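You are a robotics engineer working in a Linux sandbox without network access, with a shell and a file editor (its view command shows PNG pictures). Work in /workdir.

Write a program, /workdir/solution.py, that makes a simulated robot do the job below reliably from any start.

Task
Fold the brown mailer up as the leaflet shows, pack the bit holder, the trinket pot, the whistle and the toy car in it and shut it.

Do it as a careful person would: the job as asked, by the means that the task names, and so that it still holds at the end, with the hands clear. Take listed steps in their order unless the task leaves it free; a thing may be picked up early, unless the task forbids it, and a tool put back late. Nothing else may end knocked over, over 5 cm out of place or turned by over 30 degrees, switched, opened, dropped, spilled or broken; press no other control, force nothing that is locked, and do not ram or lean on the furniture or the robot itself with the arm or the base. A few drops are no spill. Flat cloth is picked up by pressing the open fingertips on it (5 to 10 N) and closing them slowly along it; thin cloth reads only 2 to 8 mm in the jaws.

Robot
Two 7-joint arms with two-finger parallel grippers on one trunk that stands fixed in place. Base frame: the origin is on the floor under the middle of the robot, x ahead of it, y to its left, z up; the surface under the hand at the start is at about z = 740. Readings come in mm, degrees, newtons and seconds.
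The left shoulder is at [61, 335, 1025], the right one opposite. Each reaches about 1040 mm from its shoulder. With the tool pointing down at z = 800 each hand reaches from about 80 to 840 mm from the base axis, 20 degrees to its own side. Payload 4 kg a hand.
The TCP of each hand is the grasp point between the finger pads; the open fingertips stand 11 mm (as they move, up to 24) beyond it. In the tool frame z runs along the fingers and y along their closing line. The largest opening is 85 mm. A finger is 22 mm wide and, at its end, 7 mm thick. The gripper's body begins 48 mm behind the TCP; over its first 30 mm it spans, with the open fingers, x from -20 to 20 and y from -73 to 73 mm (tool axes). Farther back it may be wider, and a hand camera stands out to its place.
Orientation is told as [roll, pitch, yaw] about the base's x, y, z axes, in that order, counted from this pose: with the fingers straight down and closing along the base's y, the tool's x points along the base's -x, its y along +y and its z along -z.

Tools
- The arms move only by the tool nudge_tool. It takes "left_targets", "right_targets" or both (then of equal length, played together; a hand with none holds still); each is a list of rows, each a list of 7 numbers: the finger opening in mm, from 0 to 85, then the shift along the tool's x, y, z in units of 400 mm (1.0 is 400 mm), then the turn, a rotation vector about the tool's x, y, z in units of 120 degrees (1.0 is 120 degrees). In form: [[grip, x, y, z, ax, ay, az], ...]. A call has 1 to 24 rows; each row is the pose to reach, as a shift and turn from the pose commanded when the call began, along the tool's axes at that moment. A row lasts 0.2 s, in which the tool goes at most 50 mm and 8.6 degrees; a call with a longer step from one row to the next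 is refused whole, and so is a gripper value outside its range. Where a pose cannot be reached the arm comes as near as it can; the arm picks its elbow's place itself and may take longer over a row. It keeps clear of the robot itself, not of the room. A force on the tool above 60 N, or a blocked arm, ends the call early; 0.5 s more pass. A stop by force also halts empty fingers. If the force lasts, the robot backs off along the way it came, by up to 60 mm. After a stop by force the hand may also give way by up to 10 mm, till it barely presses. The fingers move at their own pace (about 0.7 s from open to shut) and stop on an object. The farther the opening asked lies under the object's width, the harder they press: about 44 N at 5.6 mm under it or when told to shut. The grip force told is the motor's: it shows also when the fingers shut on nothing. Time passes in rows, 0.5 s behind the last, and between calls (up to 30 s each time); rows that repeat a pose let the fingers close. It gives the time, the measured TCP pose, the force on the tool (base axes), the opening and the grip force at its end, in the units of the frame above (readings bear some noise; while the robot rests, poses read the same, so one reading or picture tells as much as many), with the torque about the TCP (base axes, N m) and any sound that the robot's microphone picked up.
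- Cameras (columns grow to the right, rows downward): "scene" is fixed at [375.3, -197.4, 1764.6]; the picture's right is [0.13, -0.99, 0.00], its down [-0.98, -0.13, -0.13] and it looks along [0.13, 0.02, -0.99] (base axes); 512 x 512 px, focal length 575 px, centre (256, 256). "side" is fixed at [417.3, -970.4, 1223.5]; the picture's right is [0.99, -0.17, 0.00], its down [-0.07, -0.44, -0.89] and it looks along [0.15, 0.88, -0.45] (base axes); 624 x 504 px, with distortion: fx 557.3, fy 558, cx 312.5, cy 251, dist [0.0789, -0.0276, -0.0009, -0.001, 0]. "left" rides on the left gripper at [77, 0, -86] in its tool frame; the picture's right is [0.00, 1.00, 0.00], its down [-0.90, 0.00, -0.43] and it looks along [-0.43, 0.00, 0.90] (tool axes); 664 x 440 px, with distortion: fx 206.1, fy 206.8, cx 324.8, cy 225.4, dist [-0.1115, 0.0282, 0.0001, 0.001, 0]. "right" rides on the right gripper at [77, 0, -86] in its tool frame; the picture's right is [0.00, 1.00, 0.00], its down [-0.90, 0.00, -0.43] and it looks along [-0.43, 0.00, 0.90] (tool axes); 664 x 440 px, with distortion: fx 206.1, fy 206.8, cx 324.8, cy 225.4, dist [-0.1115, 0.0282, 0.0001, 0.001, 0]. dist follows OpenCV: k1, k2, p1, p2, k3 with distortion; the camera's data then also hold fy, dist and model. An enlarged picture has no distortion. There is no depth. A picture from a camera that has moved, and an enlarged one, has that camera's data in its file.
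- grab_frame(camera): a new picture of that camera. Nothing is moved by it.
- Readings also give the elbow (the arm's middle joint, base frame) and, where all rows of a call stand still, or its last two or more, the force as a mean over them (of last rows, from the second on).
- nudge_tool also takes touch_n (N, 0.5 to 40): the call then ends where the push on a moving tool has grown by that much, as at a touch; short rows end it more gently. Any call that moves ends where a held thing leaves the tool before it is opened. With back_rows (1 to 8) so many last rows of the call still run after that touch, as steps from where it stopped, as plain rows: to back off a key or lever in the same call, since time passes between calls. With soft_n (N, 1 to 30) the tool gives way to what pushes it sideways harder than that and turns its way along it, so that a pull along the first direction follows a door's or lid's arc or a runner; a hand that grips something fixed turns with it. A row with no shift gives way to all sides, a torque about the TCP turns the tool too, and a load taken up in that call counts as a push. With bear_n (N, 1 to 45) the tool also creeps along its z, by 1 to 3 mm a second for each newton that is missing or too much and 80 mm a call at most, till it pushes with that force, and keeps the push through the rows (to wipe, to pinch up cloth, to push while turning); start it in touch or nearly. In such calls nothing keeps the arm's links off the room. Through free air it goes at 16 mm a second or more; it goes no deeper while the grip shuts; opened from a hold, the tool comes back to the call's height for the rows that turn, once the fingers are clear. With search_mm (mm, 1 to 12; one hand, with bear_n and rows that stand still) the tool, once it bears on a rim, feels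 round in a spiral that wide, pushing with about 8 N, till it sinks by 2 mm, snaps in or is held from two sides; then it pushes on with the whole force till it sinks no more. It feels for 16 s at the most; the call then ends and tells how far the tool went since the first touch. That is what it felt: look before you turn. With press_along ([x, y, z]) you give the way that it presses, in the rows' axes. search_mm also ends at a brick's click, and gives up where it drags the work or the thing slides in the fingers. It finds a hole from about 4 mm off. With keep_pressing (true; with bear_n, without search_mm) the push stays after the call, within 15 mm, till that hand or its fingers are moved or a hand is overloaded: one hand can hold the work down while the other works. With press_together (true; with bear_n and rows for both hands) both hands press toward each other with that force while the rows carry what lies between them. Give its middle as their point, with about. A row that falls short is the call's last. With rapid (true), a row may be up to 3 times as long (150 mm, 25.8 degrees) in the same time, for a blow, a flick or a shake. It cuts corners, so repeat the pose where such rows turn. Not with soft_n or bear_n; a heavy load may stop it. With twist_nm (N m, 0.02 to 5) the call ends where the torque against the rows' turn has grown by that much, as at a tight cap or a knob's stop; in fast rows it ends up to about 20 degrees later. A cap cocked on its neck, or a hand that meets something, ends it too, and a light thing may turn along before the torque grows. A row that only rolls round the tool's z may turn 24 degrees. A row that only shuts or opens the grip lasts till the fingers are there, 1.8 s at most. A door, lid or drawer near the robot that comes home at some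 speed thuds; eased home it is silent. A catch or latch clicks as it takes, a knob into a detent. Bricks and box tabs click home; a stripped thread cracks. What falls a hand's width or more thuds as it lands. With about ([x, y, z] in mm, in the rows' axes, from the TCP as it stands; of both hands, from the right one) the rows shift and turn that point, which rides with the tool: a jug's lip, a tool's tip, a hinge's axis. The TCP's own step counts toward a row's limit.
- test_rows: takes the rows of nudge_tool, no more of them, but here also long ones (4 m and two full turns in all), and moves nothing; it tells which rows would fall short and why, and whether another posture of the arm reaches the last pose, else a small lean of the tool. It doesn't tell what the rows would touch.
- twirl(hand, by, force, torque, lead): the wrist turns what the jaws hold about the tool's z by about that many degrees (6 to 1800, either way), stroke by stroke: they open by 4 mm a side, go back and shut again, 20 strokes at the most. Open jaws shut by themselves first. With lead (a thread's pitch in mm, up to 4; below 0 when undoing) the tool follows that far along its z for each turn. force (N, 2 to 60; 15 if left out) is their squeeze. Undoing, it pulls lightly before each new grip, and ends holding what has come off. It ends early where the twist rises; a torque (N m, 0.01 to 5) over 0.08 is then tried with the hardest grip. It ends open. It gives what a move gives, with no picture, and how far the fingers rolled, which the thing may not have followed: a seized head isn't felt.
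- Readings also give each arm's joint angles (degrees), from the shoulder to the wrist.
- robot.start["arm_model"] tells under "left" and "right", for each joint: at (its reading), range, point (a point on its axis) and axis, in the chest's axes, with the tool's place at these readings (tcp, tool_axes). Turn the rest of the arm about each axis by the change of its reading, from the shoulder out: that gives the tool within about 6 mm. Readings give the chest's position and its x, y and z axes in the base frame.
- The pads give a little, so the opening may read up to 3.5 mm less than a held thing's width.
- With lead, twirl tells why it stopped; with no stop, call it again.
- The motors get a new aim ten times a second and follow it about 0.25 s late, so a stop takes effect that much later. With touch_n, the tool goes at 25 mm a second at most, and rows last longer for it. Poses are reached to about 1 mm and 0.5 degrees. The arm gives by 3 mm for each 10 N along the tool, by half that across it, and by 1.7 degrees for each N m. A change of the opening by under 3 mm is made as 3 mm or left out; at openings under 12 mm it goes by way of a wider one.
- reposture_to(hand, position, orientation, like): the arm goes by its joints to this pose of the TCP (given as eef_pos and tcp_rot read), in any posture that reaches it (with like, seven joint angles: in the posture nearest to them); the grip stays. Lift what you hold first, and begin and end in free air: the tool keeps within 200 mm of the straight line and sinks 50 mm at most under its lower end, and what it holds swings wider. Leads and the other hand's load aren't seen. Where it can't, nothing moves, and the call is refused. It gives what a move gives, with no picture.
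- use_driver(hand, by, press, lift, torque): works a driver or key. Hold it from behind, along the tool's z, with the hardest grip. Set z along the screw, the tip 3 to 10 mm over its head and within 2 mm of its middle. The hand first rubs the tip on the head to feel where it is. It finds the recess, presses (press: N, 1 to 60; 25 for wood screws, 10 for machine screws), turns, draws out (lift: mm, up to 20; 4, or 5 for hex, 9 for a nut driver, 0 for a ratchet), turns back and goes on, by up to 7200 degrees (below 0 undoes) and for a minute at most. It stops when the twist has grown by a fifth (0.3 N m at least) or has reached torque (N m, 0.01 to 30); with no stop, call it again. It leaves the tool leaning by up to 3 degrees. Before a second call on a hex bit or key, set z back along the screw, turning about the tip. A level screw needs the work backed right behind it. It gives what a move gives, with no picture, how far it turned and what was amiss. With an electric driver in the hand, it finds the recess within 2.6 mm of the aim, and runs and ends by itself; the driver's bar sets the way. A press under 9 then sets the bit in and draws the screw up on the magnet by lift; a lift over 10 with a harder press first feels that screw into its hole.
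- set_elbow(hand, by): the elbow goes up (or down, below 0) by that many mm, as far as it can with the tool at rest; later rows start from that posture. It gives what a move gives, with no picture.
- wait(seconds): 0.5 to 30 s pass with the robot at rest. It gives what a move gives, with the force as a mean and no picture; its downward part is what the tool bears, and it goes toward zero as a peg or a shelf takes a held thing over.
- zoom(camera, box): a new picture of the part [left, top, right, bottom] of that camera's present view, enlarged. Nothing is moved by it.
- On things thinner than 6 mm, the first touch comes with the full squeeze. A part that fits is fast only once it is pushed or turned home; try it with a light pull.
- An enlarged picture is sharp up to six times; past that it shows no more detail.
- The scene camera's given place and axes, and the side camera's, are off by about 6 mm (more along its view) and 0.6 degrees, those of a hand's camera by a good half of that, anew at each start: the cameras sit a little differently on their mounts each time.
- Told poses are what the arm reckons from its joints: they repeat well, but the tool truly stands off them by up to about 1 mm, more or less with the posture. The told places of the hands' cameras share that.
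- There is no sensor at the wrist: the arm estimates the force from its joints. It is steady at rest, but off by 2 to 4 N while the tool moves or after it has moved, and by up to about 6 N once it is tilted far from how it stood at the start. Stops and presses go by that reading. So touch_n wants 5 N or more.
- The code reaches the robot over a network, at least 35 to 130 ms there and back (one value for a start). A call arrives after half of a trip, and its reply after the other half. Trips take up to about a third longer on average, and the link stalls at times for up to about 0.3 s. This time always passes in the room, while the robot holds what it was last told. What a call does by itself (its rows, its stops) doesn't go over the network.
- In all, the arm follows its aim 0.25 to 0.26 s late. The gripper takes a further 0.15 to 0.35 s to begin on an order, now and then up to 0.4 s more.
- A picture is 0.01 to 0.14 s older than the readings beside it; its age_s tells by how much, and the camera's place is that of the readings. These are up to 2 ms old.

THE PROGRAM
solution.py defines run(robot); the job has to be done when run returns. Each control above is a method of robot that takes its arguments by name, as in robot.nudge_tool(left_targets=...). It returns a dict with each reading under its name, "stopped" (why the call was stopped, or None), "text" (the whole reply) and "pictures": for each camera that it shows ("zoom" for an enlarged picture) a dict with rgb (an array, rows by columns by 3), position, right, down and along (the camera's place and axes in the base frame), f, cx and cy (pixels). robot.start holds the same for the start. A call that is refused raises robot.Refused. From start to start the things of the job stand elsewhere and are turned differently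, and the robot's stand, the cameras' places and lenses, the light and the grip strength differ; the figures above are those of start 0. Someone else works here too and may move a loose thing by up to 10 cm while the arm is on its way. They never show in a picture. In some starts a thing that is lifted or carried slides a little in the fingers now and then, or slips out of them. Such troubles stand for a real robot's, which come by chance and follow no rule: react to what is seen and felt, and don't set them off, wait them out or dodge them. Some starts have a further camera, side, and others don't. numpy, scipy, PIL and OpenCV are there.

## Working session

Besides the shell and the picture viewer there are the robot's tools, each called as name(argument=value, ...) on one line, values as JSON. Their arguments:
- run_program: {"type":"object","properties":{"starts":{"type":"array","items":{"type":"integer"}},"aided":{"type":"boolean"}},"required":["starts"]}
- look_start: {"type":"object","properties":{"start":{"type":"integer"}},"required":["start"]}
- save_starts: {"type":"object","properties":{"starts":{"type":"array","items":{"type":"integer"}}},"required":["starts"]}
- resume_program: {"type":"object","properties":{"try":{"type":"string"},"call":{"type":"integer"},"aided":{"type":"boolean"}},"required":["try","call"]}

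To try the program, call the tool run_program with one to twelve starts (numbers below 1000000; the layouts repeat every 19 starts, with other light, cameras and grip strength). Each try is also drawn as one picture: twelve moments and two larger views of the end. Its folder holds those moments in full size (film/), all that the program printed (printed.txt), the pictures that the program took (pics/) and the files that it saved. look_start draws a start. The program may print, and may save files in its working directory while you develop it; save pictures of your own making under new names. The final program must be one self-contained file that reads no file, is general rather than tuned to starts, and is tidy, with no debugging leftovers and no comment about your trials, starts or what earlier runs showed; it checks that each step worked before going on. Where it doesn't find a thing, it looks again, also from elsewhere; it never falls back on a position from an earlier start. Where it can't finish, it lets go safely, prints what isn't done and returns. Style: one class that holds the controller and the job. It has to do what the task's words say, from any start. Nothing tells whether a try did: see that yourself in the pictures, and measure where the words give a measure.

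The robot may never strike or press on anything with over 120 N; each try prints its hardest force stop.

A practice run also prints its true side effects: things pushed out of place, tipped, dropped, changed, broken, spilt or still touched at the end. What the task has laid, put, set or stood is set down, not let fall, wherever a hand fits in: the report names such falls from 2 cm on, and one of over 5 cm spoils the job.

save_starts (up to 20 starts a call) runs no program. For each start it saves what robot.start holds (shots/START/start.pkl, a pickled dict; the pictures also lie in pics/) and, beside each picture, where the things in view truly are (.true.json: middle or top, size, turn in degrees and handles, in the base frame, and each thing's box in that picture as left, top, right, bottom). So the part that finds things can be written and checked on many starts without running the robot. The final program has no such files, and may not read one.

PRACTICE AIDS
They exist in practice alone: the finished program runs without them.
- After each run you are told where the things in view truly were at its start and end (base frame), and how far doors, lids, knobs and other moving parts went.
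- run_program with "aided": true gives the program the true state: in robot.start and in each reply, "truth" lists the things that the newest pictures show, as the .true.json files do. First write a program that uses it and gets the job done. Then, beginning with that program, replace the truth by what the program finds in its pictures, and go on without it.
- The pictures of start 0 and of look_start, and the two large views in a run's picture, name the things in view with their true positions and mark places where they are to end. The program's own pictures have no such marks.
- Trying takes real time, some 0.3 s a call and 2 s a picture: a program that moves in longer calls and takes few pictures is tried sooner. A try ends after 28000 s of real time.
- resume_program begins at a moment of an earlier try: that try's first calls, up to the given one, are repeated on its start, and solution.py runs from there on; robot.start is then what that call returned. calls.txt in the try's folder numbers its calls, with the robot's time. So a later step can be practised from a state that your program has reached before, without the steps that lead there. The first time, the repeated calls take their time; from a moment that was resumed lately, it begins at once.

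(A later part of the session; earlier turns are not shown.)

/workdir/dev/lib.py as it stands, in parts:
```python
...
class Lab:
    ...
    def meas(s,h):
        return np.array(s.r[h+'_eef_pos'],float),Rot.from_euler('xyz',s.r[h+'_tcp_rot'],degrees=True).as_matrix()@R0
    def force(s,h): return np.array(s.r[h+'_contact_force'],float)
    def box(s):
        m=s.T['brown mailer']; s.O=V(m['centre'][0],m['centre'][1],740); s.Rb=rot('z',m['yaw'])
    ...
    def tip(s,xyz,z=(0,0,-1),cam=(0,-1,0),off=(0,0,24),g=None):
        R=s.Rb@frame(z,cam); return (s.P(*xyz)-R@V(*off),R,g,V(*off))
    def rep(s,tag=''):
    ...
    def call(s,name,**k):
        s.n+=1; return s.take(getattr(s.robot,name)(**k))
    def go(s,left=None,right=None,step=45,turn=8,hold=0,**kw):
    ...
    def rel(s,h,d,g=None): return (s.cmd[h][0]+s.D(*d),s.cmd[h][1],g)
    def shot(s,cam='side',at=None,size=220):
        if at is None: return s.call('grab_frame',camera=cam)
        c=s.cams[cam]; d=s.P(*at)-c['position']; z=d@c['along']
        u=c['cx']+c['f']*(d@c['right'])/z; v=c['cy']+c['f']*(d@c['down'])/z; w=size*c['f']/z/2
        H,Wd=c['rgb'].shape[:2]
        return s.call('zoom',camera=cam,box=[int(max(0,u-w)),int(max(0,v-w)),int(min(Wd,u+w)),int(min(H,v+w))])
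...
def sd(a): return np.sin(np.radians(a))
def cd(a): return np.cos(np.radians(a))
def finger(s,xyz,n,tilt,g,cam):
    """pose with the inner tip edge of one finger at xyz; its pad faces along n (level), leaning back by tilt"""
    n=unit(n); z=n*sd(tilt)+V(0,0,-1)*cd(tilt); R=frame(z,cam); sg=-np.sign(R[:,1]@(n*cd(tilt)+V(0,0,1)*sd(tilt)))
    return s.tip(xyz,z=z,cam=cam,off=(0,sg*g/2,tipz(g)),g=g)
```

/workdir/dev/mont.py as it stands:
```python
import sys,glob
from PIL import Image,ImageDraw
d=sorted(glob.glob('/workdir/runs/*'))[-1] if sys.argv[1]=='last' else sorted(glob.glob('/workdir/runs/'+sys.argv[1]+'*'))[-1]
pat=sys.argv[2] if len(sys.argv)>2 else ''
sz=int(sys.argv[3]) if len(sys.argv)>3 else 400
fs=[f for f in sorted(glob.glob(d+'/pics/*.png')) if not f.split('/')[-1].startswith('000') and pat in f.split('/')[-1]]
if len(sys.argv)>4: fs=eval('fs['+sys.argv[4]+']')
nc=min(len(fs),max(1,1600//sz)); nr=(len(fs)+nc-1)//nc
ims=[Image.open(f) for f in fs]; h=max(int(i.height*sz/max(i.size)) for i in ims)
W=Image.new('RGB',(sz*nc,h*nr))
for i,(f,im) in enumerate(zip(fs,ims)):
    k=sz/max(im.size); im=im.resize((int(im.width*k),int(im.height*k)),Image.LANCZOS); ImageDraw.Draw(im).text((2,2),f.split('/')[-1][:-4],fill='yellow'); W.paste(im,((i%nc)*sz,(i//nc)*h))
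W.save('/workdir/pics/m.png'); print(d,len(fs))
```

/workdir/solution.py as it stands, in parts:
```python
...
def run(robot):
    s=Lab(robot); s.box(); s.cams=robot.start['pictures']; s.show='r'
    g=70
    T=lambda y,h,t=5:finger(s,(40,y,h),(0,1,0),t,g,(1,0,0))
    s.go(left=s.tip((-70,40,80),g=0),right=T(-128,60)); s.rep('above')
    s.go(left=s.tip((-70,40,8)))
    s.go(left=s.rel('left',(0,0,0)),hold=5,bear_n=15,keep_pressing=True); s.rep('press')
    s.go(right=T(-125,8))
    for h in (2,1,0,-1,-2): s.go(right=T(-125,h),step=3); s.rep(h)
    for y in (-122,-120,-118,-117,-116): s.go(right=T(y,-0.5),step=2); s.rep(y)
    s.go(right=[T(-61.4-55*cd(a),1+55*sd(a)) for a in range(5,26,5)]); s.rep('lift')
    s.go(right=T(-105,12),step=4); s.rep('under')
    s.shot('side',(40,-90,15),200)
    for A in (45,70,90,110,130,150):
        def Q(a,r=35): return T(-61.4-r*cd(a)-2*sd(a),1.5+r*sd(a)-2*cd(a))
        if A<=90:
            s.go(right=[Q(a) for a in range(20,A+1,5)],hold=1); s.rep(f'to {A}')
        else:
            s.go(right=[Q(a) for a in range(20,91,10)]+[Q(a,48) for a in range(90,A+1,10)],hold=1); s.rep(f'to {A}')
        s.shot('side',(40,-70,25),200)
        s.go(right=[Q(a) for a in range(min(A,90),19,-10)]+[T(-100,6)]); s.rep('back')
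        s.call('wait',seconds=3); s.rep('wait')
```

View /workdir/pics/m.png

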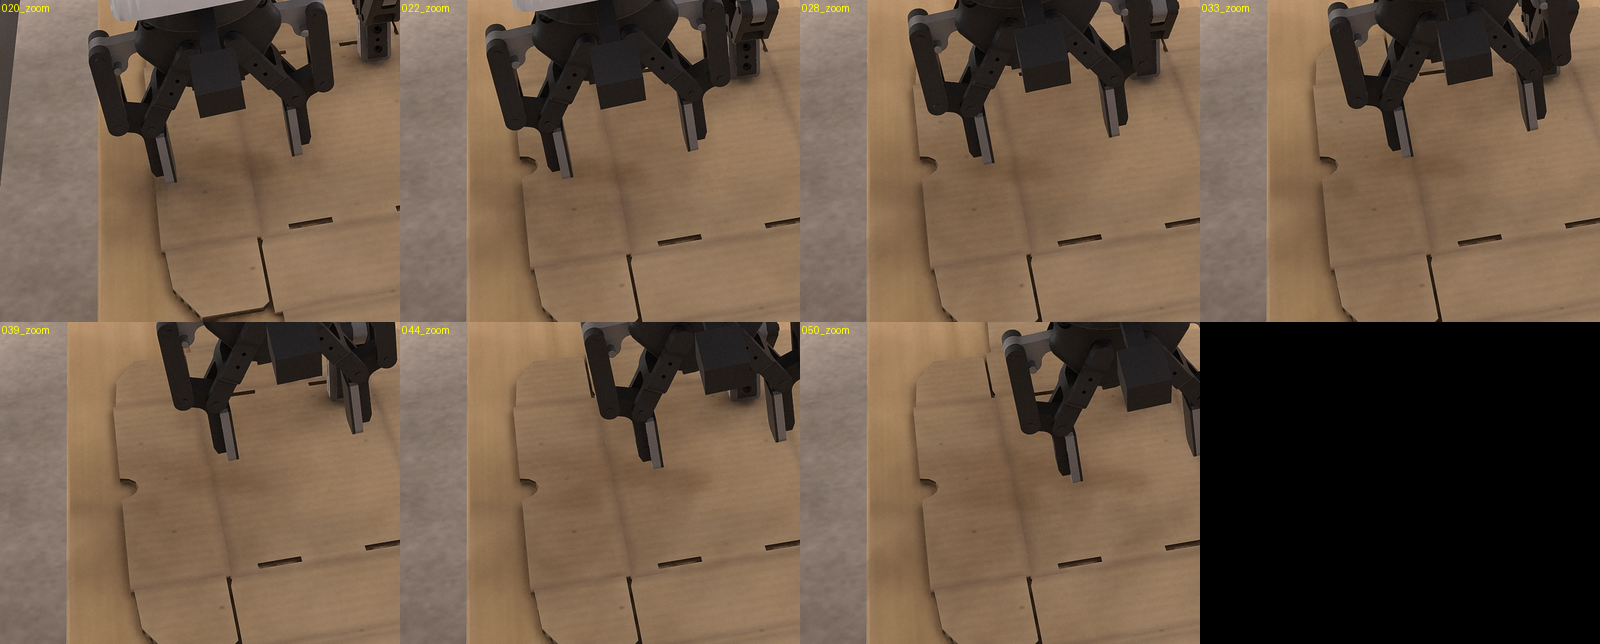

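```bash
cd /workdir; cat > dev/e3.py <<'EOF'
def run(robot):
    s=Lab(robot); s.box(); s.cams=robot.start['pictures']; s.show='r'
    g=70
    T=lambda y,h,t=5:finger(s,(40,y,h),(0,1,0),t,g,(1,0,0))
    s.go(left=s.tip((-20,110,80),g=70),right=T(-128,60)); s.rep('above')
    s.go(left=s.tip((-20,110,2),cam=(0,-1,0)))
    s.go(left=s.rel('left',(0,0,0)),hold=5,bear_n=25,keep_pressing=True); s.rep('press')
    s.go(right=T(-125,8))
    s.go(right=[T(-125,-0.5),T(-112,-0.5)],step=3); s.rep('edge')
    for a in range(5,26,5):
        s.go(right=T(-61.4-51*cd(a),1+55*sd(a))); s.rep('lift')
    s.go(right=T(-105,12),step=4); s.rep('under')
    s.shot('side',(40,-90,15),200)
    for A in (45,70,90,110,130,150):
        def Q(a,r=35): return T(-61.4-r*cd(a)-2*sd(a),1.5+r*sd(a)-2*cd(a))
        if A<=90:
            s.go(right=[Q(a) for a in range(20,A+1,5)],hold=1); s.rep(f'to {A}')
        else:
            s.go(right=[Q(a) for a in range(20,91,10)]+[Q(a,48) for a in range(90,A+1,10)],hold=1); s.rep(f'to {A}')
        s.shot('side',(40,-70,25),200)
        s.go(right=[Q(a) for a in range(min(A,90),19,-10)]+[T(-100,4)]); s.rep('back')
        s.call('wait',seconds=3); s.rep('wait')
EOF
sed -i 's/(-20,110,80),g=70/(-60,40,80),g=70/; s/s.tip((-20,110,2),cam=(0,-1,0))/s.tip((-60,40,2))/' dev/e3.py
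cat dev/lib.py dev/e3.py > solution.py
```

```text
(no output)
```

run_program(starts=[6], aided=true)

```text
start 6: the program ran to its end; ended at 71 s after 36 calls; force stops 0; side effects: order box is still touched; order box left side is still touched; picture: runs/007_start6/film.png
truly, at the start (base frame, mm): brown mailer middle [388.0, -100.0, 741.0], turned -89.0 degrees; bit holder middle [373.0, 219.0, 753.0], turned -91.0 degrees; brown mailer inside top [392.0, -100.0, 743.0], turned -89.0 degrees; trinket pot middle [471.0, 197.0, 753.0], turned -84.0 degrees; whistle middle [423.0, 237.0, 752.0], turned -99.0 degrees; toy car middle [532.0, 217.0, 754.0], turned -88.0 degrees; brown mailer lid middle [567.0, -97.0, 741.0], turned to -0.0 degrees (shut 90.0, open 0.0); brown mailer back wall middle [478.0, -99.0, 741.0], turned to -0.0 degrees (shut 90.0, open 0.0); brown mailer right lid wing middle [570.0, -206.0, 741.0], turned to 0.0 degrees (shut 90.0, open 0.0); brown mailer right back ear middle [479.0, -221.0, 741.0], turned to 0.0 degrees (shut 90.0, open 0.0); brown mailer tuck flap middle [652.0, -96.0, 741.0], turned to -0.0 degrees (shut 90.0, open 0.0); order tray middle [447.0, 219.0, 746.0], turned -94.0 degrees; brown mailer left lid wing middle [567.0, 11.0, 741.0], turned to 0.0 degrees (shut 90.0, open 0.0); brown mailer right outer wall middle [389.0, -228.0, 741.0], turned to 0.0 degrees (shut 90.0, open 0.0); brown mailer left back ear middle [475.0, 23.0, 741.0], turned to 0.0 degrees (shut 90.0, open 0.0); brown mailer right wall top middle [390.0, -260.0, 741.0], turned to 0.0 degrees (shut 90.0, open 0.0)
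truly, at the end (base frame, mm): brown mailer middle [390.0, -102.0, 741.0], turned -89.0 degrees; bit holder middle [373.0, 219.0, 753.0], turned -91.0 degrees; brown mailer inside top [394.0, -101.0, 743.0], turned -89.0 degrees; trinket pot middle [471.0, 197.0, 753.0], turned -84.0 degrees; whistle middle [423.0, 237.0, 752.0], turned -99.0 degrees; toy car middle [532.0, 217.0, 754.0], turned -88.0 degrees; brown mailer front wall middle [299.0, -104.0, 742.0], turned to 0.3 degrees (shut 90.0, open 0.0); brown mailer back wall middle [480.0, -99.0, 741.0], turned to 0.0 degrees (shut 90.0, open 0.0); brown mailer left back ear middle [476.0, 23.0, 741.0], turned to 0.0 degrees (shut 90.0, open 0.0); brown mailer left outer wall middle [387.0, 26.0, 741.0], turned to 0.0 degrees (shut 90.0, open 0.0); brown mailer right front ear middle [303.0, -226.0, 742.0], turned to -0.0 degrees (shut 90.0, open 0.0); brown mailer left wall top middle [386.0, 58.0, 741.0], turned to 0.0 degrees (shut 90.0, open 0.0); brown mailer right outer wall middle [393.0, -229.0, 742.0], turned to -0.0 degrees (shut 90.0, open 0.0); brown mailer left inner wall middle [385.0, 90.0, 742.0], turned to -0.0 degrees (shut 90.0, open 0.0); brown mailer right wall top middle [393.0, -261.0, 742.0], turned to -0.0 degrees (shut 90.0, open 0.0); brown mailer left front ear middle [298.0, 18.0, 742.0], turned to -0.0 degrees (shut 90.0, open 0.0)
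truly, parts that move: brown mailer lid turns from 90 (shut) to 0 (open) degrees: -0 at the start, -0 to -0 on the way, -0 at the end; brown mailer back wall turns from 90 (shut) to 0 (open) degrees: -0 at the start, -0 to -0 on the way, 0 at the end; brown mailer right lid wing turns from 90 (shut) to 0 (open) degrees: 0 at the start, 0 to 0 on the way, 0 at the end; brown mailer right back ear turns from 90 (shut) to 0 (open) degrees: 0 at the start, 0 to 0 on the way, -0 at the end; brown mailer tuck flap turns from 90 (shut) to 0 (open) degrees: -0 at the start, -0 to -0 on the way, -0 at the end; brown mailer left lid wing turns from 90 (shut) to 0 (open) degrees: 0 at the start, 0 to 0 on the way, 0 at the end; brown mailer right outer wall turns from 90 (shut) to 0 (open) degrees: 0 at the start, 0 to 0 on the way, -0 at the end; brown mailer left back ear turns from 90 (shut) to 0 (open) degrees: 0 at the start, 0 to 0 on the way, 0 at the end
[1] above box=[388.0, -100.0, 741.0],-89.0,0  | r [40.1, -128.5, 60.6] F=[2, 1, -1] w=70.4
[3] press   | r [39.9, -128.8, 60.5] F=[1, 1, 0] w=70.4
[5] edge box=[389.0, -101.0, 741.0],-88.0,0  | r [41.6, -116.9, -0.1] F=[3, -6, 1] w=71.6
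[6] lift box=[389.0, -101.0, 742.0],-88.0,0 F=5 | r [41.7, -116.8, 4.7] F=[2, -5, -1] w=71.3
[7] lift box=[390.0, -101.0, 741.0],-88.0,0  | r [40.5, -112.5, 10.8] F=[-1, 2, -1] w=70.4
[8] lift   | r [40.1, -110.9, 15.8] F=[1, 1, -1] w=70.4
[9] lift   | r [40.0, -110.2, 19.7] F=[2, 1, 1] w=70.4
[10] lift   | r [40.1, -108.2, 24.4] F=[1, 0, 0] w=70.4
[11] under   | r [40.0, -105.5, 12.6] F=[1, 1, 1] w=70.4
[13] to 45   | r [39.9, -87.9, 25.1] F=[2, 0, 0] w=70.4
[15] back   | r [39.7, -100.9, 4.3] F=[0, 0, 0] w=70.4
[16] wait box=[389.0, -101.0, 741.0],-88.0,0  | r [39.5, -100.5, 4.5] F=[0, 0, 0] w=70.4
[17] to 70   | r [40.3, -75.6, 34.1] F=[1, 0, 0] w=70.4
[19] back   | r [39.9, -99.6, 4.0] F=[1, -1, -1] w=70.4
[20] wait box=[389.0, -101.0, 741.0],-89.0,0  | r [39.7, -99.8, 3.9] F=[1, -1, 0] w=70.4
[21] to 90   | r [40.0, -63.1, 37.2] F=[2, 1, -1] w=70.4
[23] back box=[390.0, -101.0, 741.0],-89.0,0  | r [40.4, -100.2, 4.1] F=[1, 1, 1] w=70.4
[24] wait   | r [39.8, -99.4, 4.5] F=[1, 1, 0] w=70.4
[25] to 110   | r [40.2, -46.9, 47.6] F=[1, 1, 0] w=70.4
[27] back   | r [40.4, -99.8, 4.0] F=[1, 2, 0] w=70.4
[28] wait   | r [40.4, -99.9, 4.0] F=[1, 2, 0] w=70.4
[29] to 130   | r [40.0, -32.5, 39.9] F=[0, 0, 0] w=70.4
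[31] back   | r [39.9, -101.3, 4.0] F=[1, 0, -1] w=70.4
[32] wait   | r [39.8, -100.9, 4.4] F=[1, 0, -1] w=70.4
[33] to 150 box=[390.0, -102.0, 741.0],-89.0,0  | r [39.8, -21.1, 27.8] F=[2, 1, 2] w=70.4
[35] back   | r [39.8, -100.6, 4.2] F=[1, -1, -1] w=70.4
[36] wait   | r [39.7, -100.7, 4.3] F=[1, 0, -1] w=70.4
```

```bash
cd /workdir; python3 dev/mont.py last zoom 400
```

```text
/workdir/runs/007_start6 7
```

View /workdir/pics/m.png

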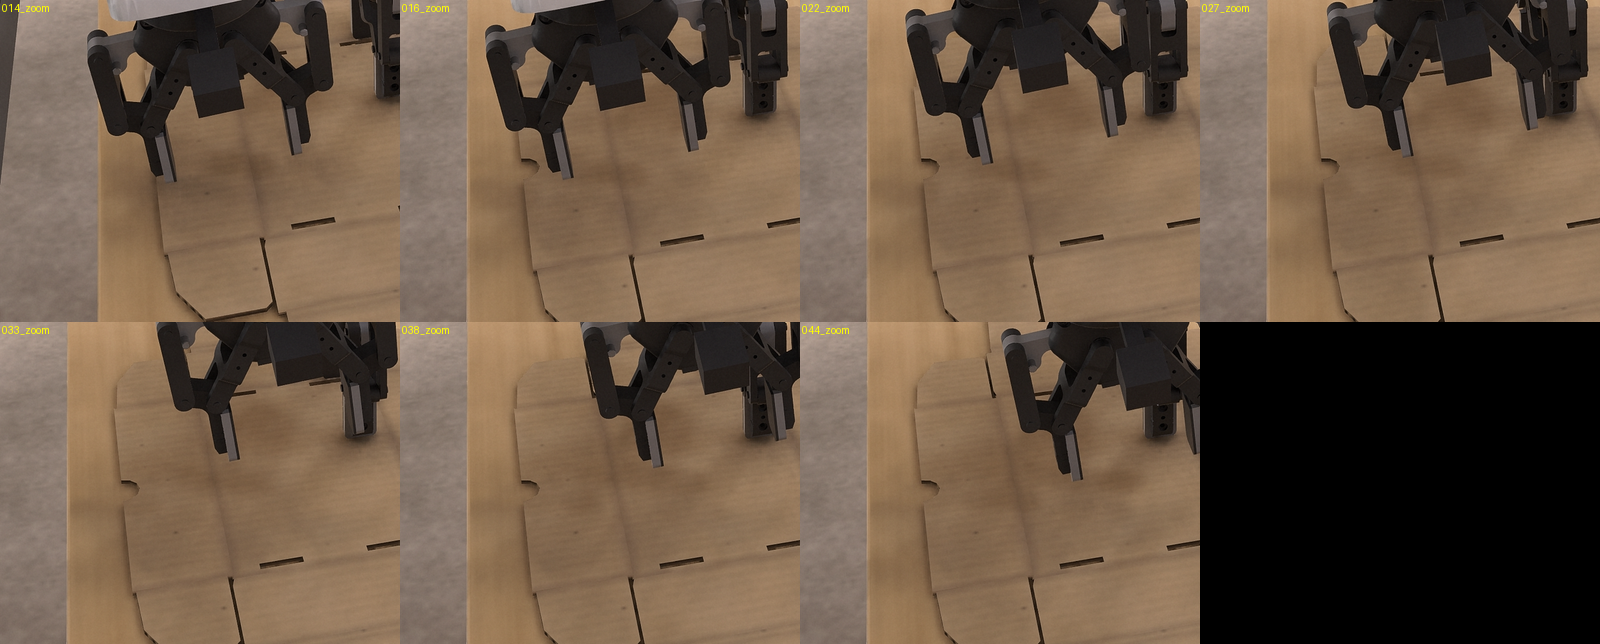

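```bash
cd /workdir; cat > dev/e3.py <<'EOF'
def run(robot):
    s=Lab(robot); s.box(); s.cams=robot.start['pictures']; s.show='r'
    g=70
    T=lambda y,h,t=20:finger(s,(50,y,h),(0,1,0),t,g,(1,0,0))
    s.go(left=s.tip((-60,40,80),g=0),right=T(-128,60)); s.rep('above')
    s.go(left=s.tip((-60,40,8)))
    s.go(left=s.rel('left',(0,0,0)),hold=5,bear_n=15,keep_pressing=True); s.rep('press')
    s.go(right=T(-130,-10))
    s.go(right=[T(-119,-8),T(-112,0),T(-105,8)],step=3); s.rep('edge')
    for A in (45,70,90,110,130,150,165):
        def Q(a,r=35): return T(-61.4-r*cd(a)-2*sd(a),1.5+r*sd(a)-2*cd(a))
        if A<=90:
            s.go(right=[Q(a) for a in range(20,A+1,5)],hold=1); s.rep(f'to {A}')
        else:
            s.go(right=[Q(a) for a in range(20,91,10)]+[Q(a,48) for a in range(90,A+1,5)],hold=1); s.rep(f'to {A}')
        s.shot('scene',(40,-70,25),260)
        s.go(right=[Q(a) for a in range(min(A,90),19,-10)]+[T(-105,2)]); s.rep('back')
        s.call('wait',seconds=3); s.rep('wait')
    s.call('wait',seconds=30); s.rep('wait')
EOF
cat dev/lib.py dev/e3.py > solution.py
```

```text
(no output)
```

run_program(starts=[5], aided=true)

```text
start 5: the program ran to its end; ended at 109 s after 36 calls; force stops 0; side effects: order box is still touched; picture: runs/008_start5/film.png
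truly, at the start (base frame, mm): brown mailer middle [327.0, -186.0, 741.0], turned -96.0 degrees; bit holder middle [382.0, 170.0, 753.0], turned -86.0 degrees; brown mailer inside top [331.0, -187.0, 743.0], turned -96.0 degrees; trinket pot middle [481.0, 157.0, 753.0], turned -79.0 degrees; whistle middle [430.0, 193.0, 752.0], turned -94.0 degrees; toy car middle [541.0, 184.0, 754.0], turned -83.0 degrees; order tray middle [456.0, 177.0, 746.0], turned -89.0 degrees; brown mailer left back ear middle [428.0, -73.0, 741.0], turned to 0.0 degrees (shut 90.0, open 0.0); brown mailer back wall middle [417.0, -195.0, 741.0], turned to -0.0 degrees (shut 90.0, open 0.0); brown mailer left lid wing middle [518.0, -96.0, 741.0], turned to 0.0 degrees (shut 90.0, open 0.0); brown mailer lid middle [506.0, -204.0, 741.0], turned to -0.0 degrees (shut 90.0, open 0.0); brown mailer left outer wall middle [340.0, -60.0, 741.0], turned to 0.0 degrees (shut 90.0, open 0.0); brown mailer left wall top middle [343.0, -27.0, 741.0], turned to 0.0 degrees (shut 90.0, open 0.0); brown mailer left inner wall middle [346.0, 4.0, 741.0], turned to 0.0 degrees (shut 90.0, open 0.0); brown mailer tuck flap middle [591.0, -212.0, 741.0], turned to -0.0 degrees (shut 90.0, open 0.0); brown mailer right lid wing middle [496.0, -312.0, 741.0], turned to 0.0 degrees (shut 90.0, open 0.0)
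truly, at the end (base frame, mm): brown mailer middle [328.0, -188.0, 742.0], turned -96.0 degrees; bit holder middle [382.0, 170.0, 753.0], turned -86.0 degrees; brown mailer inside top [332.0, -188.0, 743.0], turned -96.0 degrees; trinket pot middle [481.0, 157.0, 753.0], turned -79.0 degrees; whistle middle [430.0, 193.0, 752.0], turned -94.0 degrees; toy car middle [541.0, 184.0, 754.0], turned -83.0 degrees; brown mailer left back ear middle [429.0, -75.0, 741.0], turned to 0.0 degrees (shut 90.0, open 0.0); brown mailer left outer wall middle [341.0, -61.0, 742.0], turned to 0.0 degrees (shut 90.0, open 0.0); brown mailer left wall top middle [344.0, -29.0, 742.0], turned to -0.0 degrees (shut 90.0, open 0.0); brown mailer back wall middle [418.0, -197.0, 741.0], turned to 0.0 degrees (shut 90.0, open 0.0); brown mailer left inner wall middle [347.0, 3.0, 742.0], turned to -0.0 degrees (shut 90.0, open 0.0); brown mailer left lid wing middle [519.0, -98.0, 741.0], turned to 0.0 degrees (shut 90.0, open 0.0); brown mailer left front ear middle [251.0, -57.0, 742.0], turned to 0.0 degrees (shut 90.0, open 0.0); brown mailer front wall middle [238.0, -179.0, 742.0], turned to -0.0 degrees (shut 90.0, open 0.0); brown mailer lid middle [506.0, -206.0, 742.0], turned to -0.0 degrees (shut 90.0, open 0.0); brown mailer right outer wall middle [315.0, -315.0, 742.0], turned to -0.0 degrees (shut 90.0, open 0.0)
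truly, parts that move: brown mailer left back ear turns from 90 (shut) to 0 (open) degrees: 0 at the start, 0 to 0 on the way, 0 at the end; brown mailer back wall turns from 90 (shut) to 0 (open) degrees: -0 at the start, -0 to -0 on the way, 0 at the end; brown mailer left lid wing turns from 90 (shut) to 0 (open) degrees: 0 at the start, 0 to 0 on the way, 0 at the end; brown mailer lid turns from 90 (shut) to 0 (open) degrees: -0 at the start, -0 to -0 on the way, -0 at the end; brown mailer left outer wall turns from 90 (shut) to 0 (open) degrees: 0 at the start, 0 to 0 on the way, 0 at the end; brown mailer left wall top turns from 90 (shut) to 0 (open) degrees: 0 at the start, 0 to 0 on the way, -0 at the end; brown mailer left inner wall turns from 90 (shut) to 0 (open) degrees: 0 at the start, 0 to 0 on the way, -0 at the end; brown mailer tuck flap turns from 90 (shut) to 0 (open) degrees: -0 at the start, -0 to -0 on the way, -0 at the end
   off left [10.1 32.6 12.6]
   off right [41.7 19.  44.6]
[1] above box=[327.0, -186.0, 741.0],-96.0,0  | r [17.8, -88.7, 106.3] F=[-1, 0, 0] w=70.5
   off left [10.3 33.3 13.2]
[3] press box=[327.0, -186.0, 742.0],-96.0,0  | r [17.7, -88.8, 106.5] F=[-1, 0, 0] w=70.5
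   off right [ 43.5  18.9 113.5]
   off right [ 42.9  11.4 112.4]
[5] edge   | r [25.1, -63.7, 122.1] F=[-2, 0, -2] w=70.5
   off right [ 41.9   6.1 111.1]
[6] to 45 box=[327.0, -187.0, 742.0],-96.0,0  | r [30.5, -46.8, 137.7] F=[0, 0, 0] w=70.5
   off right [ 42.3  11.9 113.4]
[8] back   | r [24.7, -64.3, 117.1] F=[-1, -1, -1] w=70.5
[9] wait   | r [24.8, -64.6, 115.9] F=[-1, -1, -1] w=70.5
   off right [ 41.5   1.6 110.6]
[10] to 70   | r [35.0, -34.3, 146.0] F=[-2, 0, -1] w=70.5
   off right [ 41.8  11.7 112.7]
[12] back   | r [25.0, -64.8, 116.3] F=[-1, 0, -2] w=70.5
[13] wait   | r [24.8, -64.8, 116.4] F=[-1, 0, -2] w=70.5
   off right [ 40.5  -1.6 110. ]
[14] to 90   | r [38.4, -23.1, 148.2] F=[0, 0, -1] w=70.5
   off right [ 41.8  11.9 113. ]
[16] back   | r [24.8, -64.8, 116.7] F=[0, 0, 0] w=70.5
[17] wait   | r [24.7, -64.8, 116.7] F=[0, 0, 0] w=70.5
   off right [ 40.5  -6.  108.8]
[18] to 110   | r [42.7, -6.2, 157.8] F=[-1, 1, 1] w=70.5
   off right [ 42.4  12.1 112.8]
[20] back   | r [24.6, -64.2, 116.4] F=[-1, 1, 0] w=70.5
[21] wait box=[328.0, -187.0, 742.0],-96.0,0  | r [24.6, -64.3, 116.5] F=[-1, 1, 0] w=70.5
   off right [ 38.5 -10.1 108.1]
[22] to 130   | r [47.0, 7.1, 149.4] F=[0, 0, 0] w=70.5
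   off right [ 42.3  11.4 112.5]
[24] back   | r [25.3, -64.2, 116.1] F=[-1, 1, -1] w=70.5
[25] wait   | r [25.2, -64.2, 116.2] F=[-1, 0, -1] w=70.5
   off right [ 41.5  -3.5 109.2]
   off right [ 37.3 -12.2 107.2]
[27] to 150   | r [49.2, 17.3, 136.2] F=[-2, 0, -2] w=70.5
   off right [ 42.1  11.4 112.9]
[29] back   | r [25.2, -64.5, 116.6] F=[0, 1, 0] w=70.5
[30] wait   | r [25.3, -64.4, 116.6] F=[0, 1, 0] w=70.5
   off right [ 40.4  -6.5 109.1]
   off right [ 36.3 -12.7 106.9]
[32] to 165 box=[328.0, -188.0, 742.0],-96.0,0  | r [49.9, 21.7, 124.5] F=[-1, 0, 1] w=70.5
   off right [ 41.9  11.6 112.6]
[34] back   | r [25.0, -64.7, 116.3] F=[-2, 0, 0] w=70.5
[35] wait   | r [25.1, -64.5, 116.4] F=[-2, 0, 0] w=70.5
[36] wait   | r [25.1, -64.5, 116.4] F=[-2, 0, 0] w=70.5
```

```bash
cd /workdir; python3 dev/mont.py last zoom 400
```

```text
/workdir/runs/008_start5 7
```

View /workdir/pics/m.png

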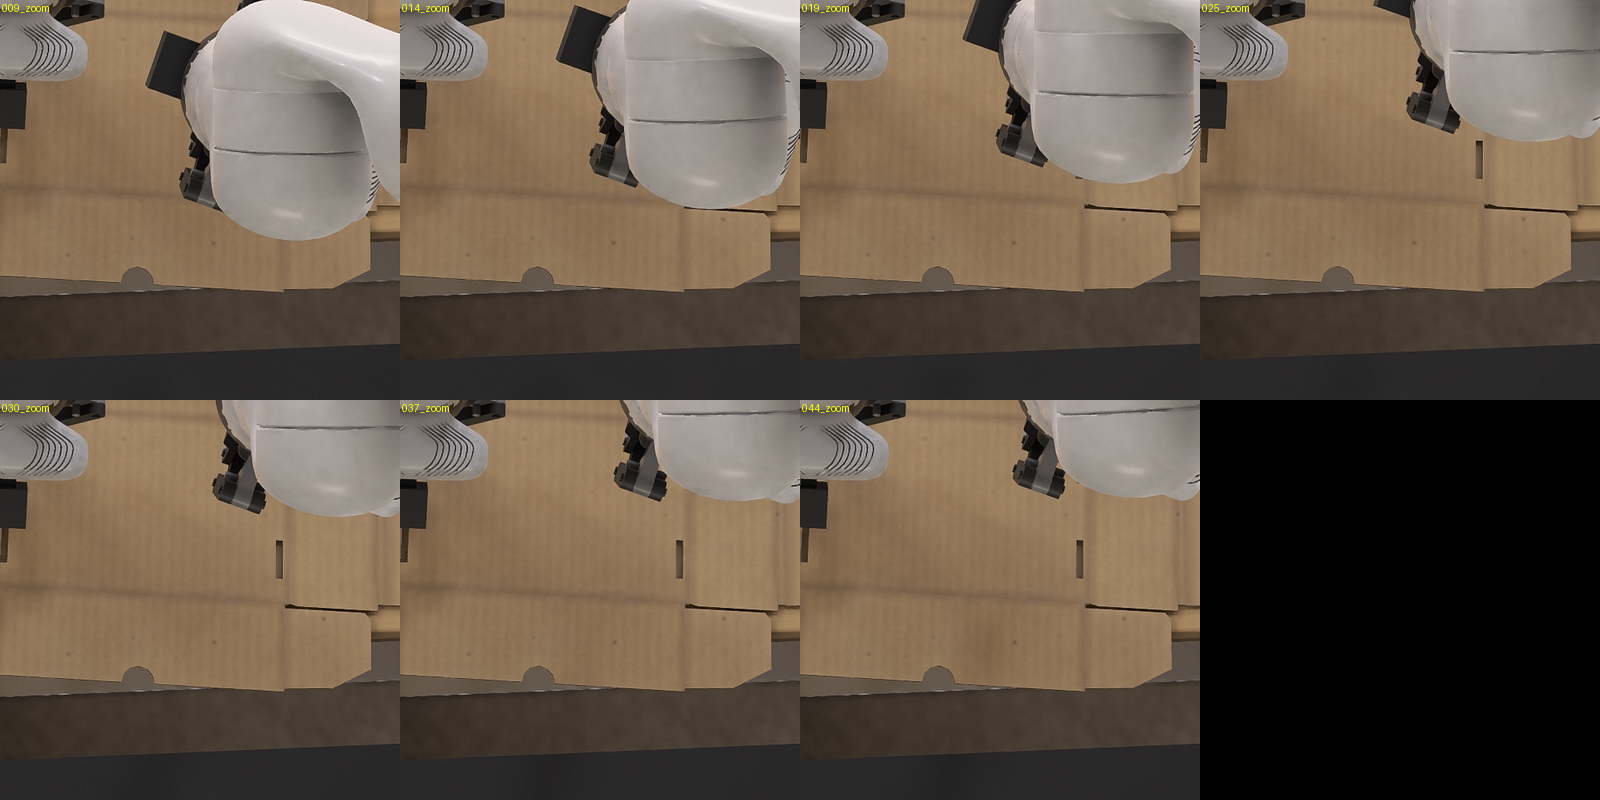

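```bash
cd /workdir; cat > dev/e3.py <<'EOF'
def run(robot):
    s=Lab(robot); s.box(); s.cams=robot.start['pictures']; s.show='r'
    g=50
    T=lambda y,h,t=5:finger(s,(40,y,h),(0,1,0),t,g,(1,0,0))
    s.go(left=s.tip((-50,40,80),g=50),right=T(-128,60)); s.rep('above')
    s.go(left=s.tip((-50,40,5)))
    s.go(left=s.rel('left',(0,0,0)),hold=5,bear_n=30,keep_pressing=True); s.rep('press')
    ok=False
    for t,pre in ((5,11),(10,11),(5,15),(10,15)):
        s.box()
        s.go(right=T(-125,12,t))
        s.go(right=[T(-125,0.5,t),T(-119.4+pre,0.5,t)],step=3); s.rep(f'edge {t} {pre}')
        r=58-pre
        s.go(right=[T(-61.4-r*cd(a),0.5+(r+4)*sd(a),t) for a in range(5,41,5)]); s.rep('lift')
        if s.T['brown mailer front wall']['now']>25: ok=True; break
    if not ok: return
    s.go(right=T(-95,22,t),step=4); s.rep('under')
    for A in (45,70,90,110,130,150,165):
        def Q(a,r=35): return T(-61.4-r*cd(a)-2*sd(a),1.5+r*sd(a)-2*cd(a))
        if A<=90:
            s.go(right=[Q(a) for a in range(20,A+1,10)]+[Q(A)],hold=1); s.rep(f'to {A}')
        else:
            s.go(right=[Q(a) for a in range(20,91,10)]+[Q(a,48) for a in range(90,A+1,10)]+[Q(A,48)],hold=1); s.rep(f'to {A}')
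        s.go(right=[Q(a) for a in range(min(A,90),19,-10)]+[T(-105,3)]); s.rep('back')
    s.call('wait',seconds=5); s.rep('wait')
    s.shot('side',(40,-70,25),300)
EOF
cat dev/lib.py dev/e3.py > solution.py
```

```text
(no output)
```

run_program(starts=[6], aided=true)

```text
start 6: the program ran to its end; ended at 29 s after 15 calls; force stops 0; side effects: order box is still touched; picture: runs/009_start6/film.png
truly, at the start (base frame, mm): brown mailer middle [388.0, -100.0, 741.0], turned -89.0 degrees; bit holder middle [373.0, 219.0, 753.0], turned -91.0 degrees; brown mailer inside top [392.0, -100.0, 743.0], turned -89.0 degrees; trinket pot middle [471.0, 197.0, 753.0], turned -84.0 degrees; whistle middle [423.0, 237.0, 752.0], turned -99.0 degrees; toy car middle [532.0, 217.0, 754.0], turned -88.0 degrees; brown mailer lid middle [567.0, -97.0, 741.0], turned to -0.0 degrees (shut 90.0, open 0.0); brown mailer back wall middle [478.0, -99.0, 741.0], turned to -0.0 degrees (shut 90.0, open 0.0); brown mailer right lid wing middle [570.0, -206.0, 741.0], turned to 0.0 degrees (shut 90.0, open 0.0); brown mailer right back ear middle [479.0, -221.0, 741.0], turned to 0.0 degrees (shut 90.0, open 0.0); brown mailer tuck flap middle [652.0, -96.0, 741.0], turned to -0.0 degrees (shut 90.0, open 0.0); order tray middle [447.0, 219.0, 746.0], turned -94.0 degrees; brown mailer left lid wing middle [567.0, 11.0, 741.0], turned to 0.0 degrees (shut 90.0, open 0.0); brown mailer right outer wall middle [389.0, -228.0, 741.0], turned to 0.0 degrees (shut 90.0, open 0.0); brown mailer left back ear middle [475.0, 23.0, 741.0], turned to 0.0 degrees (shut 90.0, open 0.0); brown mailer right wall top middle [390.0, -260.0, 741.0], turned to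 0.0 degrees (shut 90.0, open 0.0)
truly, at the end (base frame, mm): brown mailer middle [398.0, -104.0, 741.0], turned -85.0 degrees; bit holder middle [373.0, 219.0, 753.0], turned -91.0 degrees; brown mailer inside top [402.0, -104.0, 743.0], turned -85.0 degrees; trinket pot middle [471.0, 197.0, 753.0], turned -84.0 degrees; whistle middle [423.0, 237.0, 752.0], turned -99.0 degrees; toy car middle [532.0, 217.0, 754.0], turned -88.0 degrees; brown mailer front wall middle [308.0, -113.0, 742.0], turned to 0.8 degrees (shut 90.0, open 0.0); brown mailer back wall middle [488.0, -96.0, 742.0], turned to 0.0 degrees (shut 90.0, open 0.0); brown mailer left outer wall middle [386.0, 23.0, 742.0], turned to 0.0 degrees (shut 90.0, open 0.0); brown mailer left back ear middle [476.0, 25.0, 742.0], turned to 0.0 degrees (shut 90.0, open 0.0); brown mailer right front ear middle [320.0, -234.0, 742.0], turned to 0.0 degrees (shut 90.0, open 0.0); brown mailer left wall top middle [383.0, 55.0, 742.0], turned to -0.0 degrees (shut 90.0, open 0.0); brown mailer right outer wall middle [410.0, -231.0, 742.0], turned to 0.1 degrees (shut 90.0, open 0.0); brown mailer left inner wall middle [380.0, 86.0, 742.0], turned to -0.0 degrees (shut 90.0, open 0.0); brown mailer left front ear middle [298.0, 9.0, 742.0], turned to 0.0 degrees (shut 90.0, open 0.0); brown mailer lid middle [577.0, -88.0, 742.0], turned to -0.0 degrees (shut 90.0, open 0.0)
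truly, parts that move: brown mailer lid turns from 90 (shut) to 0 (open) degrees: -0 at the start, -0 to -0 on the way, -0 at the end; brown mailer back wall turns from 90 (shut) to 0 (open) degrees: -0 at the start, -0 to -0 on the way, 0 at the end; brown mailer right lid wing turns from 90 (shut) to 0 (open) degrees: 0 at the start, 0 to 0 on the way, 0 at the end; brown mailer right back ear turns from 90 (shut) to 0 (open) degrees: 0 at the start, 0 to 0 on the way, 0 at the end; brown mailer tuck flap turns from 90 (shut) to 0 (open) degrees: -0 at the start, -0 to -0 on the way, -0 at the end; brown mailer left lid wing turns from 90 (shut) to 0 (open) degrees: 0 at the start, 0 to 0 on the way, 0 at the end; brown mailer right outer wall turns from 90 (shut) to 0 (open) degrees: 0 at the start, 0 to 0.1 on the way, 0.1 at the end; brown mailer left back ear turns from 90 (shut) to 0 (open) degrees: 0 at the start, 0 to 0 on the way, 0 at the end
[1] above box=[388.0, -100.0, 741.0],-89.0,0  | r [40.0, -129.1, 60.0] F=[1, 1, 0] w=50.5
[3] press   | r [39.7, -128.7, 60.4] F=[0, 1, 0] w=50.5
[5] edge 5 11 box=[388.0, -101.0, 741.0],-89.0,0  | r [40.0, -111.7, 2.5] F=[1, -4, 7] w=51.1
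[6] lift   | r [40.2, -97.8, 33.6] F=[1, 0, 0] w=50.5
[8] edge 10 11 box=[390.0, -102.0, 741.0],-88.0,0  | r [41.8, -114.9, 0.6] F=[3, -9, 2] w=51.5
[9] lift box=[391.0, -102.0, 741.0],-88.0,0  | r [39.8, -97.6, 33.5] F=[1, 0, 0] w=50.5
[11] edge 5 15 box=[392.0, -102.0, 741.0],-87.0,0  | r [40.1, -107.9, 2.6] F=[0, -4, 7] w=51.1
[12] lift   | r [39.9, -95.2, 31.1] F=[2, 1, -2] w=50.5
[14] edge 10 15 box=[397.0, -104.0, 741.0],-85.0,0  | r [42.9, -111.3, 0.4] F=[4, -8, 1] w=51.5
[15] lift box=[398.0, -104.0, 741.0],-85.0,0 F=1 | r [40.0, -94.6, 31.1] F=[1, 1, -1] w=50.5
```

```bash
cd /workdir; cat > dev/e3.py <<'EOF'
def run(robot):
    s=Lab(robot); s.box(); s.cams=robot.start['pictures']; s.show='r'
    g=30
    T=lambda y,h,t=5:finger(s,(40,y,h),(0,1,0),t,g,(1,0,0))
    s.go(left=s.tip((40,50,80),g=0,cam=(0,1,0)),right=T(-128,60)); s.rep('above')
    s.go(left=s.tip((40,50,8),cam=(0,1,0)))
    s.go(left=s.rel('left',(0,0,0)),hold=5,bear_n=30,keep_pressing=True); s.rep('press')
    ok=False
    for t,pre in ((12,8),(12,12),(18,10)):
        s.box(); h=7*sd(t)-0.9
        s.go(right=T(-125,12,t))
        s.go(right=[T(-125,h,t),T(-119.4+pre/2,h,t)],step=3); s.rep(f'edge {t} {pre}')
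        s.go(right=T(-119.4+pre,h,t),step=2); s.rep(f'edge {t} {pre}')
        r=58-pre
        for a in (3,6,10,15,20,30,40):
            s.go(right=T(-61.4-r*cd(a),h+(r+4)*sd(a),t),step=4); s.rep(f'lift {a}')
            if s.T['brown mailer front wall']['now']<a/3: break
        if s.T['brown mailer front wall']['now']>25: ok=True; break
    if not ok: return
    g=70
    s.go(right=T(-95,22,t),step=4); s.rep('under')
    for A in (45,70,90,110,130):
        def Q(a,r=35): return T(-61.4-r*cd(a)-2*sd(a),1.5+r*sd(a)-2*cd(a))
        if A<=90:
            s.go(right=[Q(a) for a in range(20,A+1,10)]+[Q(A)],hold=1); s.rep(f'to {A}')
        else:
            s.go(right=[Q(a) for a in range(20,91,10)]+[Q(a,48) for a in range(90,A+1,10)]+[Q(A,48)],hold=1); s.rep(f'to {A}')
        s.go(right=[Q(a) for a in range(min(A,90),19,-10)]+[T(-105,3)]); s.rep('back')
        if A==70: s.go(left=s.rel('left',(0,0,20))); s.go(left=s.tip((-70,50,22),cam=(0,1,0))); s.go(left=s.tip((-70,50,0),cam=(0,1,0)))
    s.call('wait',seconds=5); s.rep('wait')
    s.shot('side',(40,-70,25),300)
EOF
sed -i 's/cam=(0,1,0)/cam=(-1,0,0)/g' dev/e3.py
cat dev/lib.py dev/e3.py > solution.py
```

```text
(no output)
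```

run_program(starts=[6], aided=true)

```text
start 6: the program ran to its end; ended at 22 s after 15 calls; force stops 0; side effects: order box is still touched; order box front is still touched; picture: runs/010_start6/film.png
truly, at the start (base frame, mm): brown mailer middle [388.0, -100.0, 741.0], turned -89.0 degrees; bit holder middle [373.0, 219.0, 753.0], turned -91.0 degrees; brown mailer inside top [392.0, -100.0, 743.0], turned -89.0 degrees; trinket pot middle [471.0, 197.0, 753.0], turned -84.0 degrees; whistle middle [423.0, 237.0, 752.0], turned -99.0 degrees; toy car middle [532.0, 217.0, 754.0], turned -88.0 degrees; brown mailer lid middle [567.0, -97.0, 741.0], turned to -0.0 degrees (shut 90.0, open 0.0); brown mailer back wall middle [478.0, -99.0, 741.0], turned to -0.0 degrees (shut 90.0, open 0.0); brown mailer right lid wing middle [570.0, -206.0, 741.0], turned to 0.0 degrees (shut 90.0, open 0.0); brown mailer right back ear middle [479.0, -221.0, 741.0], turned to 0.0 degrees (shut 90.0, open 0.0); brown mailer tuck flap middle [652.0, -96.0, 741.0], turned to -0.0 degrees (shut 90.0, open 0.0); order tray middle [447.0, 219.0, 746.0], turned -94.0 degrees; brown mailer left lid wing middle [567.0, 11.0, 741.0], turned to 0.0 degrees (shut 90.0, open 0.0); brown mailer right outer wall middle [389.0, -228.0, 741.0], turned to 0.0 degrees (shut 90.0, open 0.0); brown mailer left back ear middle [475.0, 23.0, 741.0], turned to 0.0 degrees (shut 90.0, open 0.0); brown mailer right wall top middle [390.0, -260.0, 741.0], turned to 0.0 degrees (shut 90.0, open 0.0)
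truly, at the end (base frame, mm): brown mailer middle [393.0, -101.0, 742.0], turned -89.0 degrees; bit holder middle [373.0, 219.0, 753.0], turned -91.0 degrees; brown mailer inside top [397.0, -101.0, 743.0], turned -89.0 degrees; trinket pot middle [471.0, 197.0, 753.0], turned -84.0 degrees; whistle middle [423.0, 237.0, 752.0], turned -99.0 degrees; toy car middle [532.0, 217.0, 754.0], turned -88.0 degrees; brown mailer front wall middle [303.0, -103.0, 742.0], turned to 0.0 degrees (shut 90.0, open 0.0); brown mailer back wall middle [484.0, -100.0, 742.0], turned to 0.0 degrees (shut 90.0, open 0.0); brown mailer right front ear middle [306.0, -225.0, 742.0], turned to 0.0 degrees (shut 90.0, open 0.0); brown mailer right back ear middle [484.0, -222.0, 742.0], turned to 0.1 degrees (shut 90.0, open 0.0); brown mailer right outer wall middle [395.0, -229.0, 742.0], turned to 0.0 degrees (shut 90.0, open 0.0); brown mailer lid middle [573.0, -99.0, 742.0], turned to -0.0 degrees (shut 90.0, open 0.0); brown mailer right wall top middle [396.0, -261.0, 742.0], turned to -0.0 degrees (shut 90.0, open 0.0); brown mailer right lid wing middle [576.0, -207.0, 742.0], turned to 0.0 degrees (shut 90.0, open 0.0); brown mailer left back ear middle [481.0, 22.0, 742.0], turned to 0.0 degrees (shut 90.0, open 0.0); brown mailer left front ear middle [303.0, 20.0, 742.0], turned to 0.0 degrees (shut 90.0, open 0.0)
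truly, parts that move: brown mailer lid turns from 90 (shut) to 0 (open) degrees: -0 at the start, -0 to -0 on the way, -0 at the end; brown mailer back wall turns from 90 (shut) to 0 (open) degrees: -0 at the start, -0 to -0 on the way, 0 at the end; brown mailer right lid wing turns from 90 (shut) to 0 (open) degrees: 0 at the start, 0 to 0 on the way, 0 at the end; brown mailer right back ear turns from 90 (shut) to 0 (open) degrees: 0 at the start, 0 to 0.1 on the way, 0.1 at the end; brown mailer tuck flap turns from 90 (shut) to 0 (open) degrees: -0 at the start, -0 to -0 on the way, -0 at the end; brown mailer left lid wing turns from 90 (shut) to 0 (open) degrees: 0 at the start, 0 to 0 on the way, 0 at the end; brown mailer right outer wall turns from 90 (shut) to 0 (open) degrees: 0 at the start, 0 to 0 on the way, 0 at the end; brown mailer left back ear turns from 90 (shut) to 0 (open) degrees: 0 at the start, 0 to 0 on the way, 0 at the end
   off left [ 1.4 10.1  5.2]
[1] above box=[388.0, -100.0, 741.0],-89.0,0  | r [39.5, -128.7, 60.6] F=[1, 1, -1] w=30.4
   off left [ 1.6 10.6  6.1]
[3] press   | r [39.2, -128.7, 61.0] F=[0, 1, -1] w=30.4
[5] edge 12 8 box=[388.0, -100.0, 742.0],-89.0,0  | r [39.8, -117.5, 2.5] F=[0, -2, 6] w=30.7
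[6] edge 12 8   | r [39.6, -114.3, 3.3] F=[0, -4, 6] w=30.7
[7] lift 3   | r [39.8, -111.7, 3.8] F=[0, 0, 1] w=30.4
[9] edge 12 12   | r [40.1, -115.7, 3.2] F=[1, -3, 6] w=30.7
[10] edge 12 12   | r [39.6, -111.1, 3.5] F=[2, -5, 10] w=30.7
[11] lift 3   | r [39.8, -108.1, 3.6] F=[2, -1, 2] w=30.4
   off right [ 7.4  1.2 -3.1]
[13] edge 18 10 box=[391.0, -101.0, 741.0],-89.0,0  | r [39.4, -114.8, 1.5] F=[0, -12, 9] w=31.9
[14] edge 18 10 box=[393.0, -101.0, 741.0],-89.0,0  | r [39.2, -112.3, 1.3] F=[4, -17, 11] w=32.9
[15] lift 3 box=[393.0, -101.0, 742.0],-89.0,0  | r [39.6, -111.7, 1.2] F=[2, -14, 3] w=32.5
```

```bash
cd /workdir; cat > dev/e3.py <<'EOF'
def run(robot):
    s=Lab(robot); s.box(); s.cams=robot.start['pictures']; s.show='r'
    g=50
    T=lambda y,h,t=5:finger(s,(40,y,h),(0,1,0),t,g,(1,0,0))
    s.go(left=s.tip((40,140,80),g=0,cam=(-1,0,0)),right=T(-128,60)); s.rep('above')
    s.go(left=s.tip((40,140,8),cam=(-1,0,0)))
    s.go(left=s.rel('left',(0,0,0)),hold=5,bear_n=40,keep_pressing=True); s.rep('press')
    def st():
        p,R=s.meas('right'); q=s.Rb.T@(p+R@s.off['right']-s.O); F=s.Rb.T@s.force('right')
        return f"({q[1]:.1f},{q[2]:.1f}|{F[1]:.0f},{F[2]:.0f})"
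    for t,dh in ((0,-1),(5,-1),(5,0.5),(10,-1),(10,0.5),(15,-1),(15,0.5),(20,-1),(20,0.5)):
        if t==0: continue
        s.box(); h=7*sd(t)-0.7+dh
        s.go(right=[T(-125,12,t),T(-125,h,t)],step=8); o=st()
        for y in (-120,-117.5,-115,-112):
            s.go(right=T(y,h,t),step=1); o+=st()
        s.go(right=T(-112,h+4,t),step=1); o+=st()+f" a={s.T['brown mailer front wall']['now']}"
        s.go(right=T(-112.5,h+9,t),step=1); o+=st()+f" a={s.T['brown mailer front wall']['now']}"
        s.go(right=[T(-125,h+9,t)])
        print(t,dh,o)
    s.rep()
EOF
cat dev/lib.py dev/e3.py > solution.py
```

```text
(no output)
```

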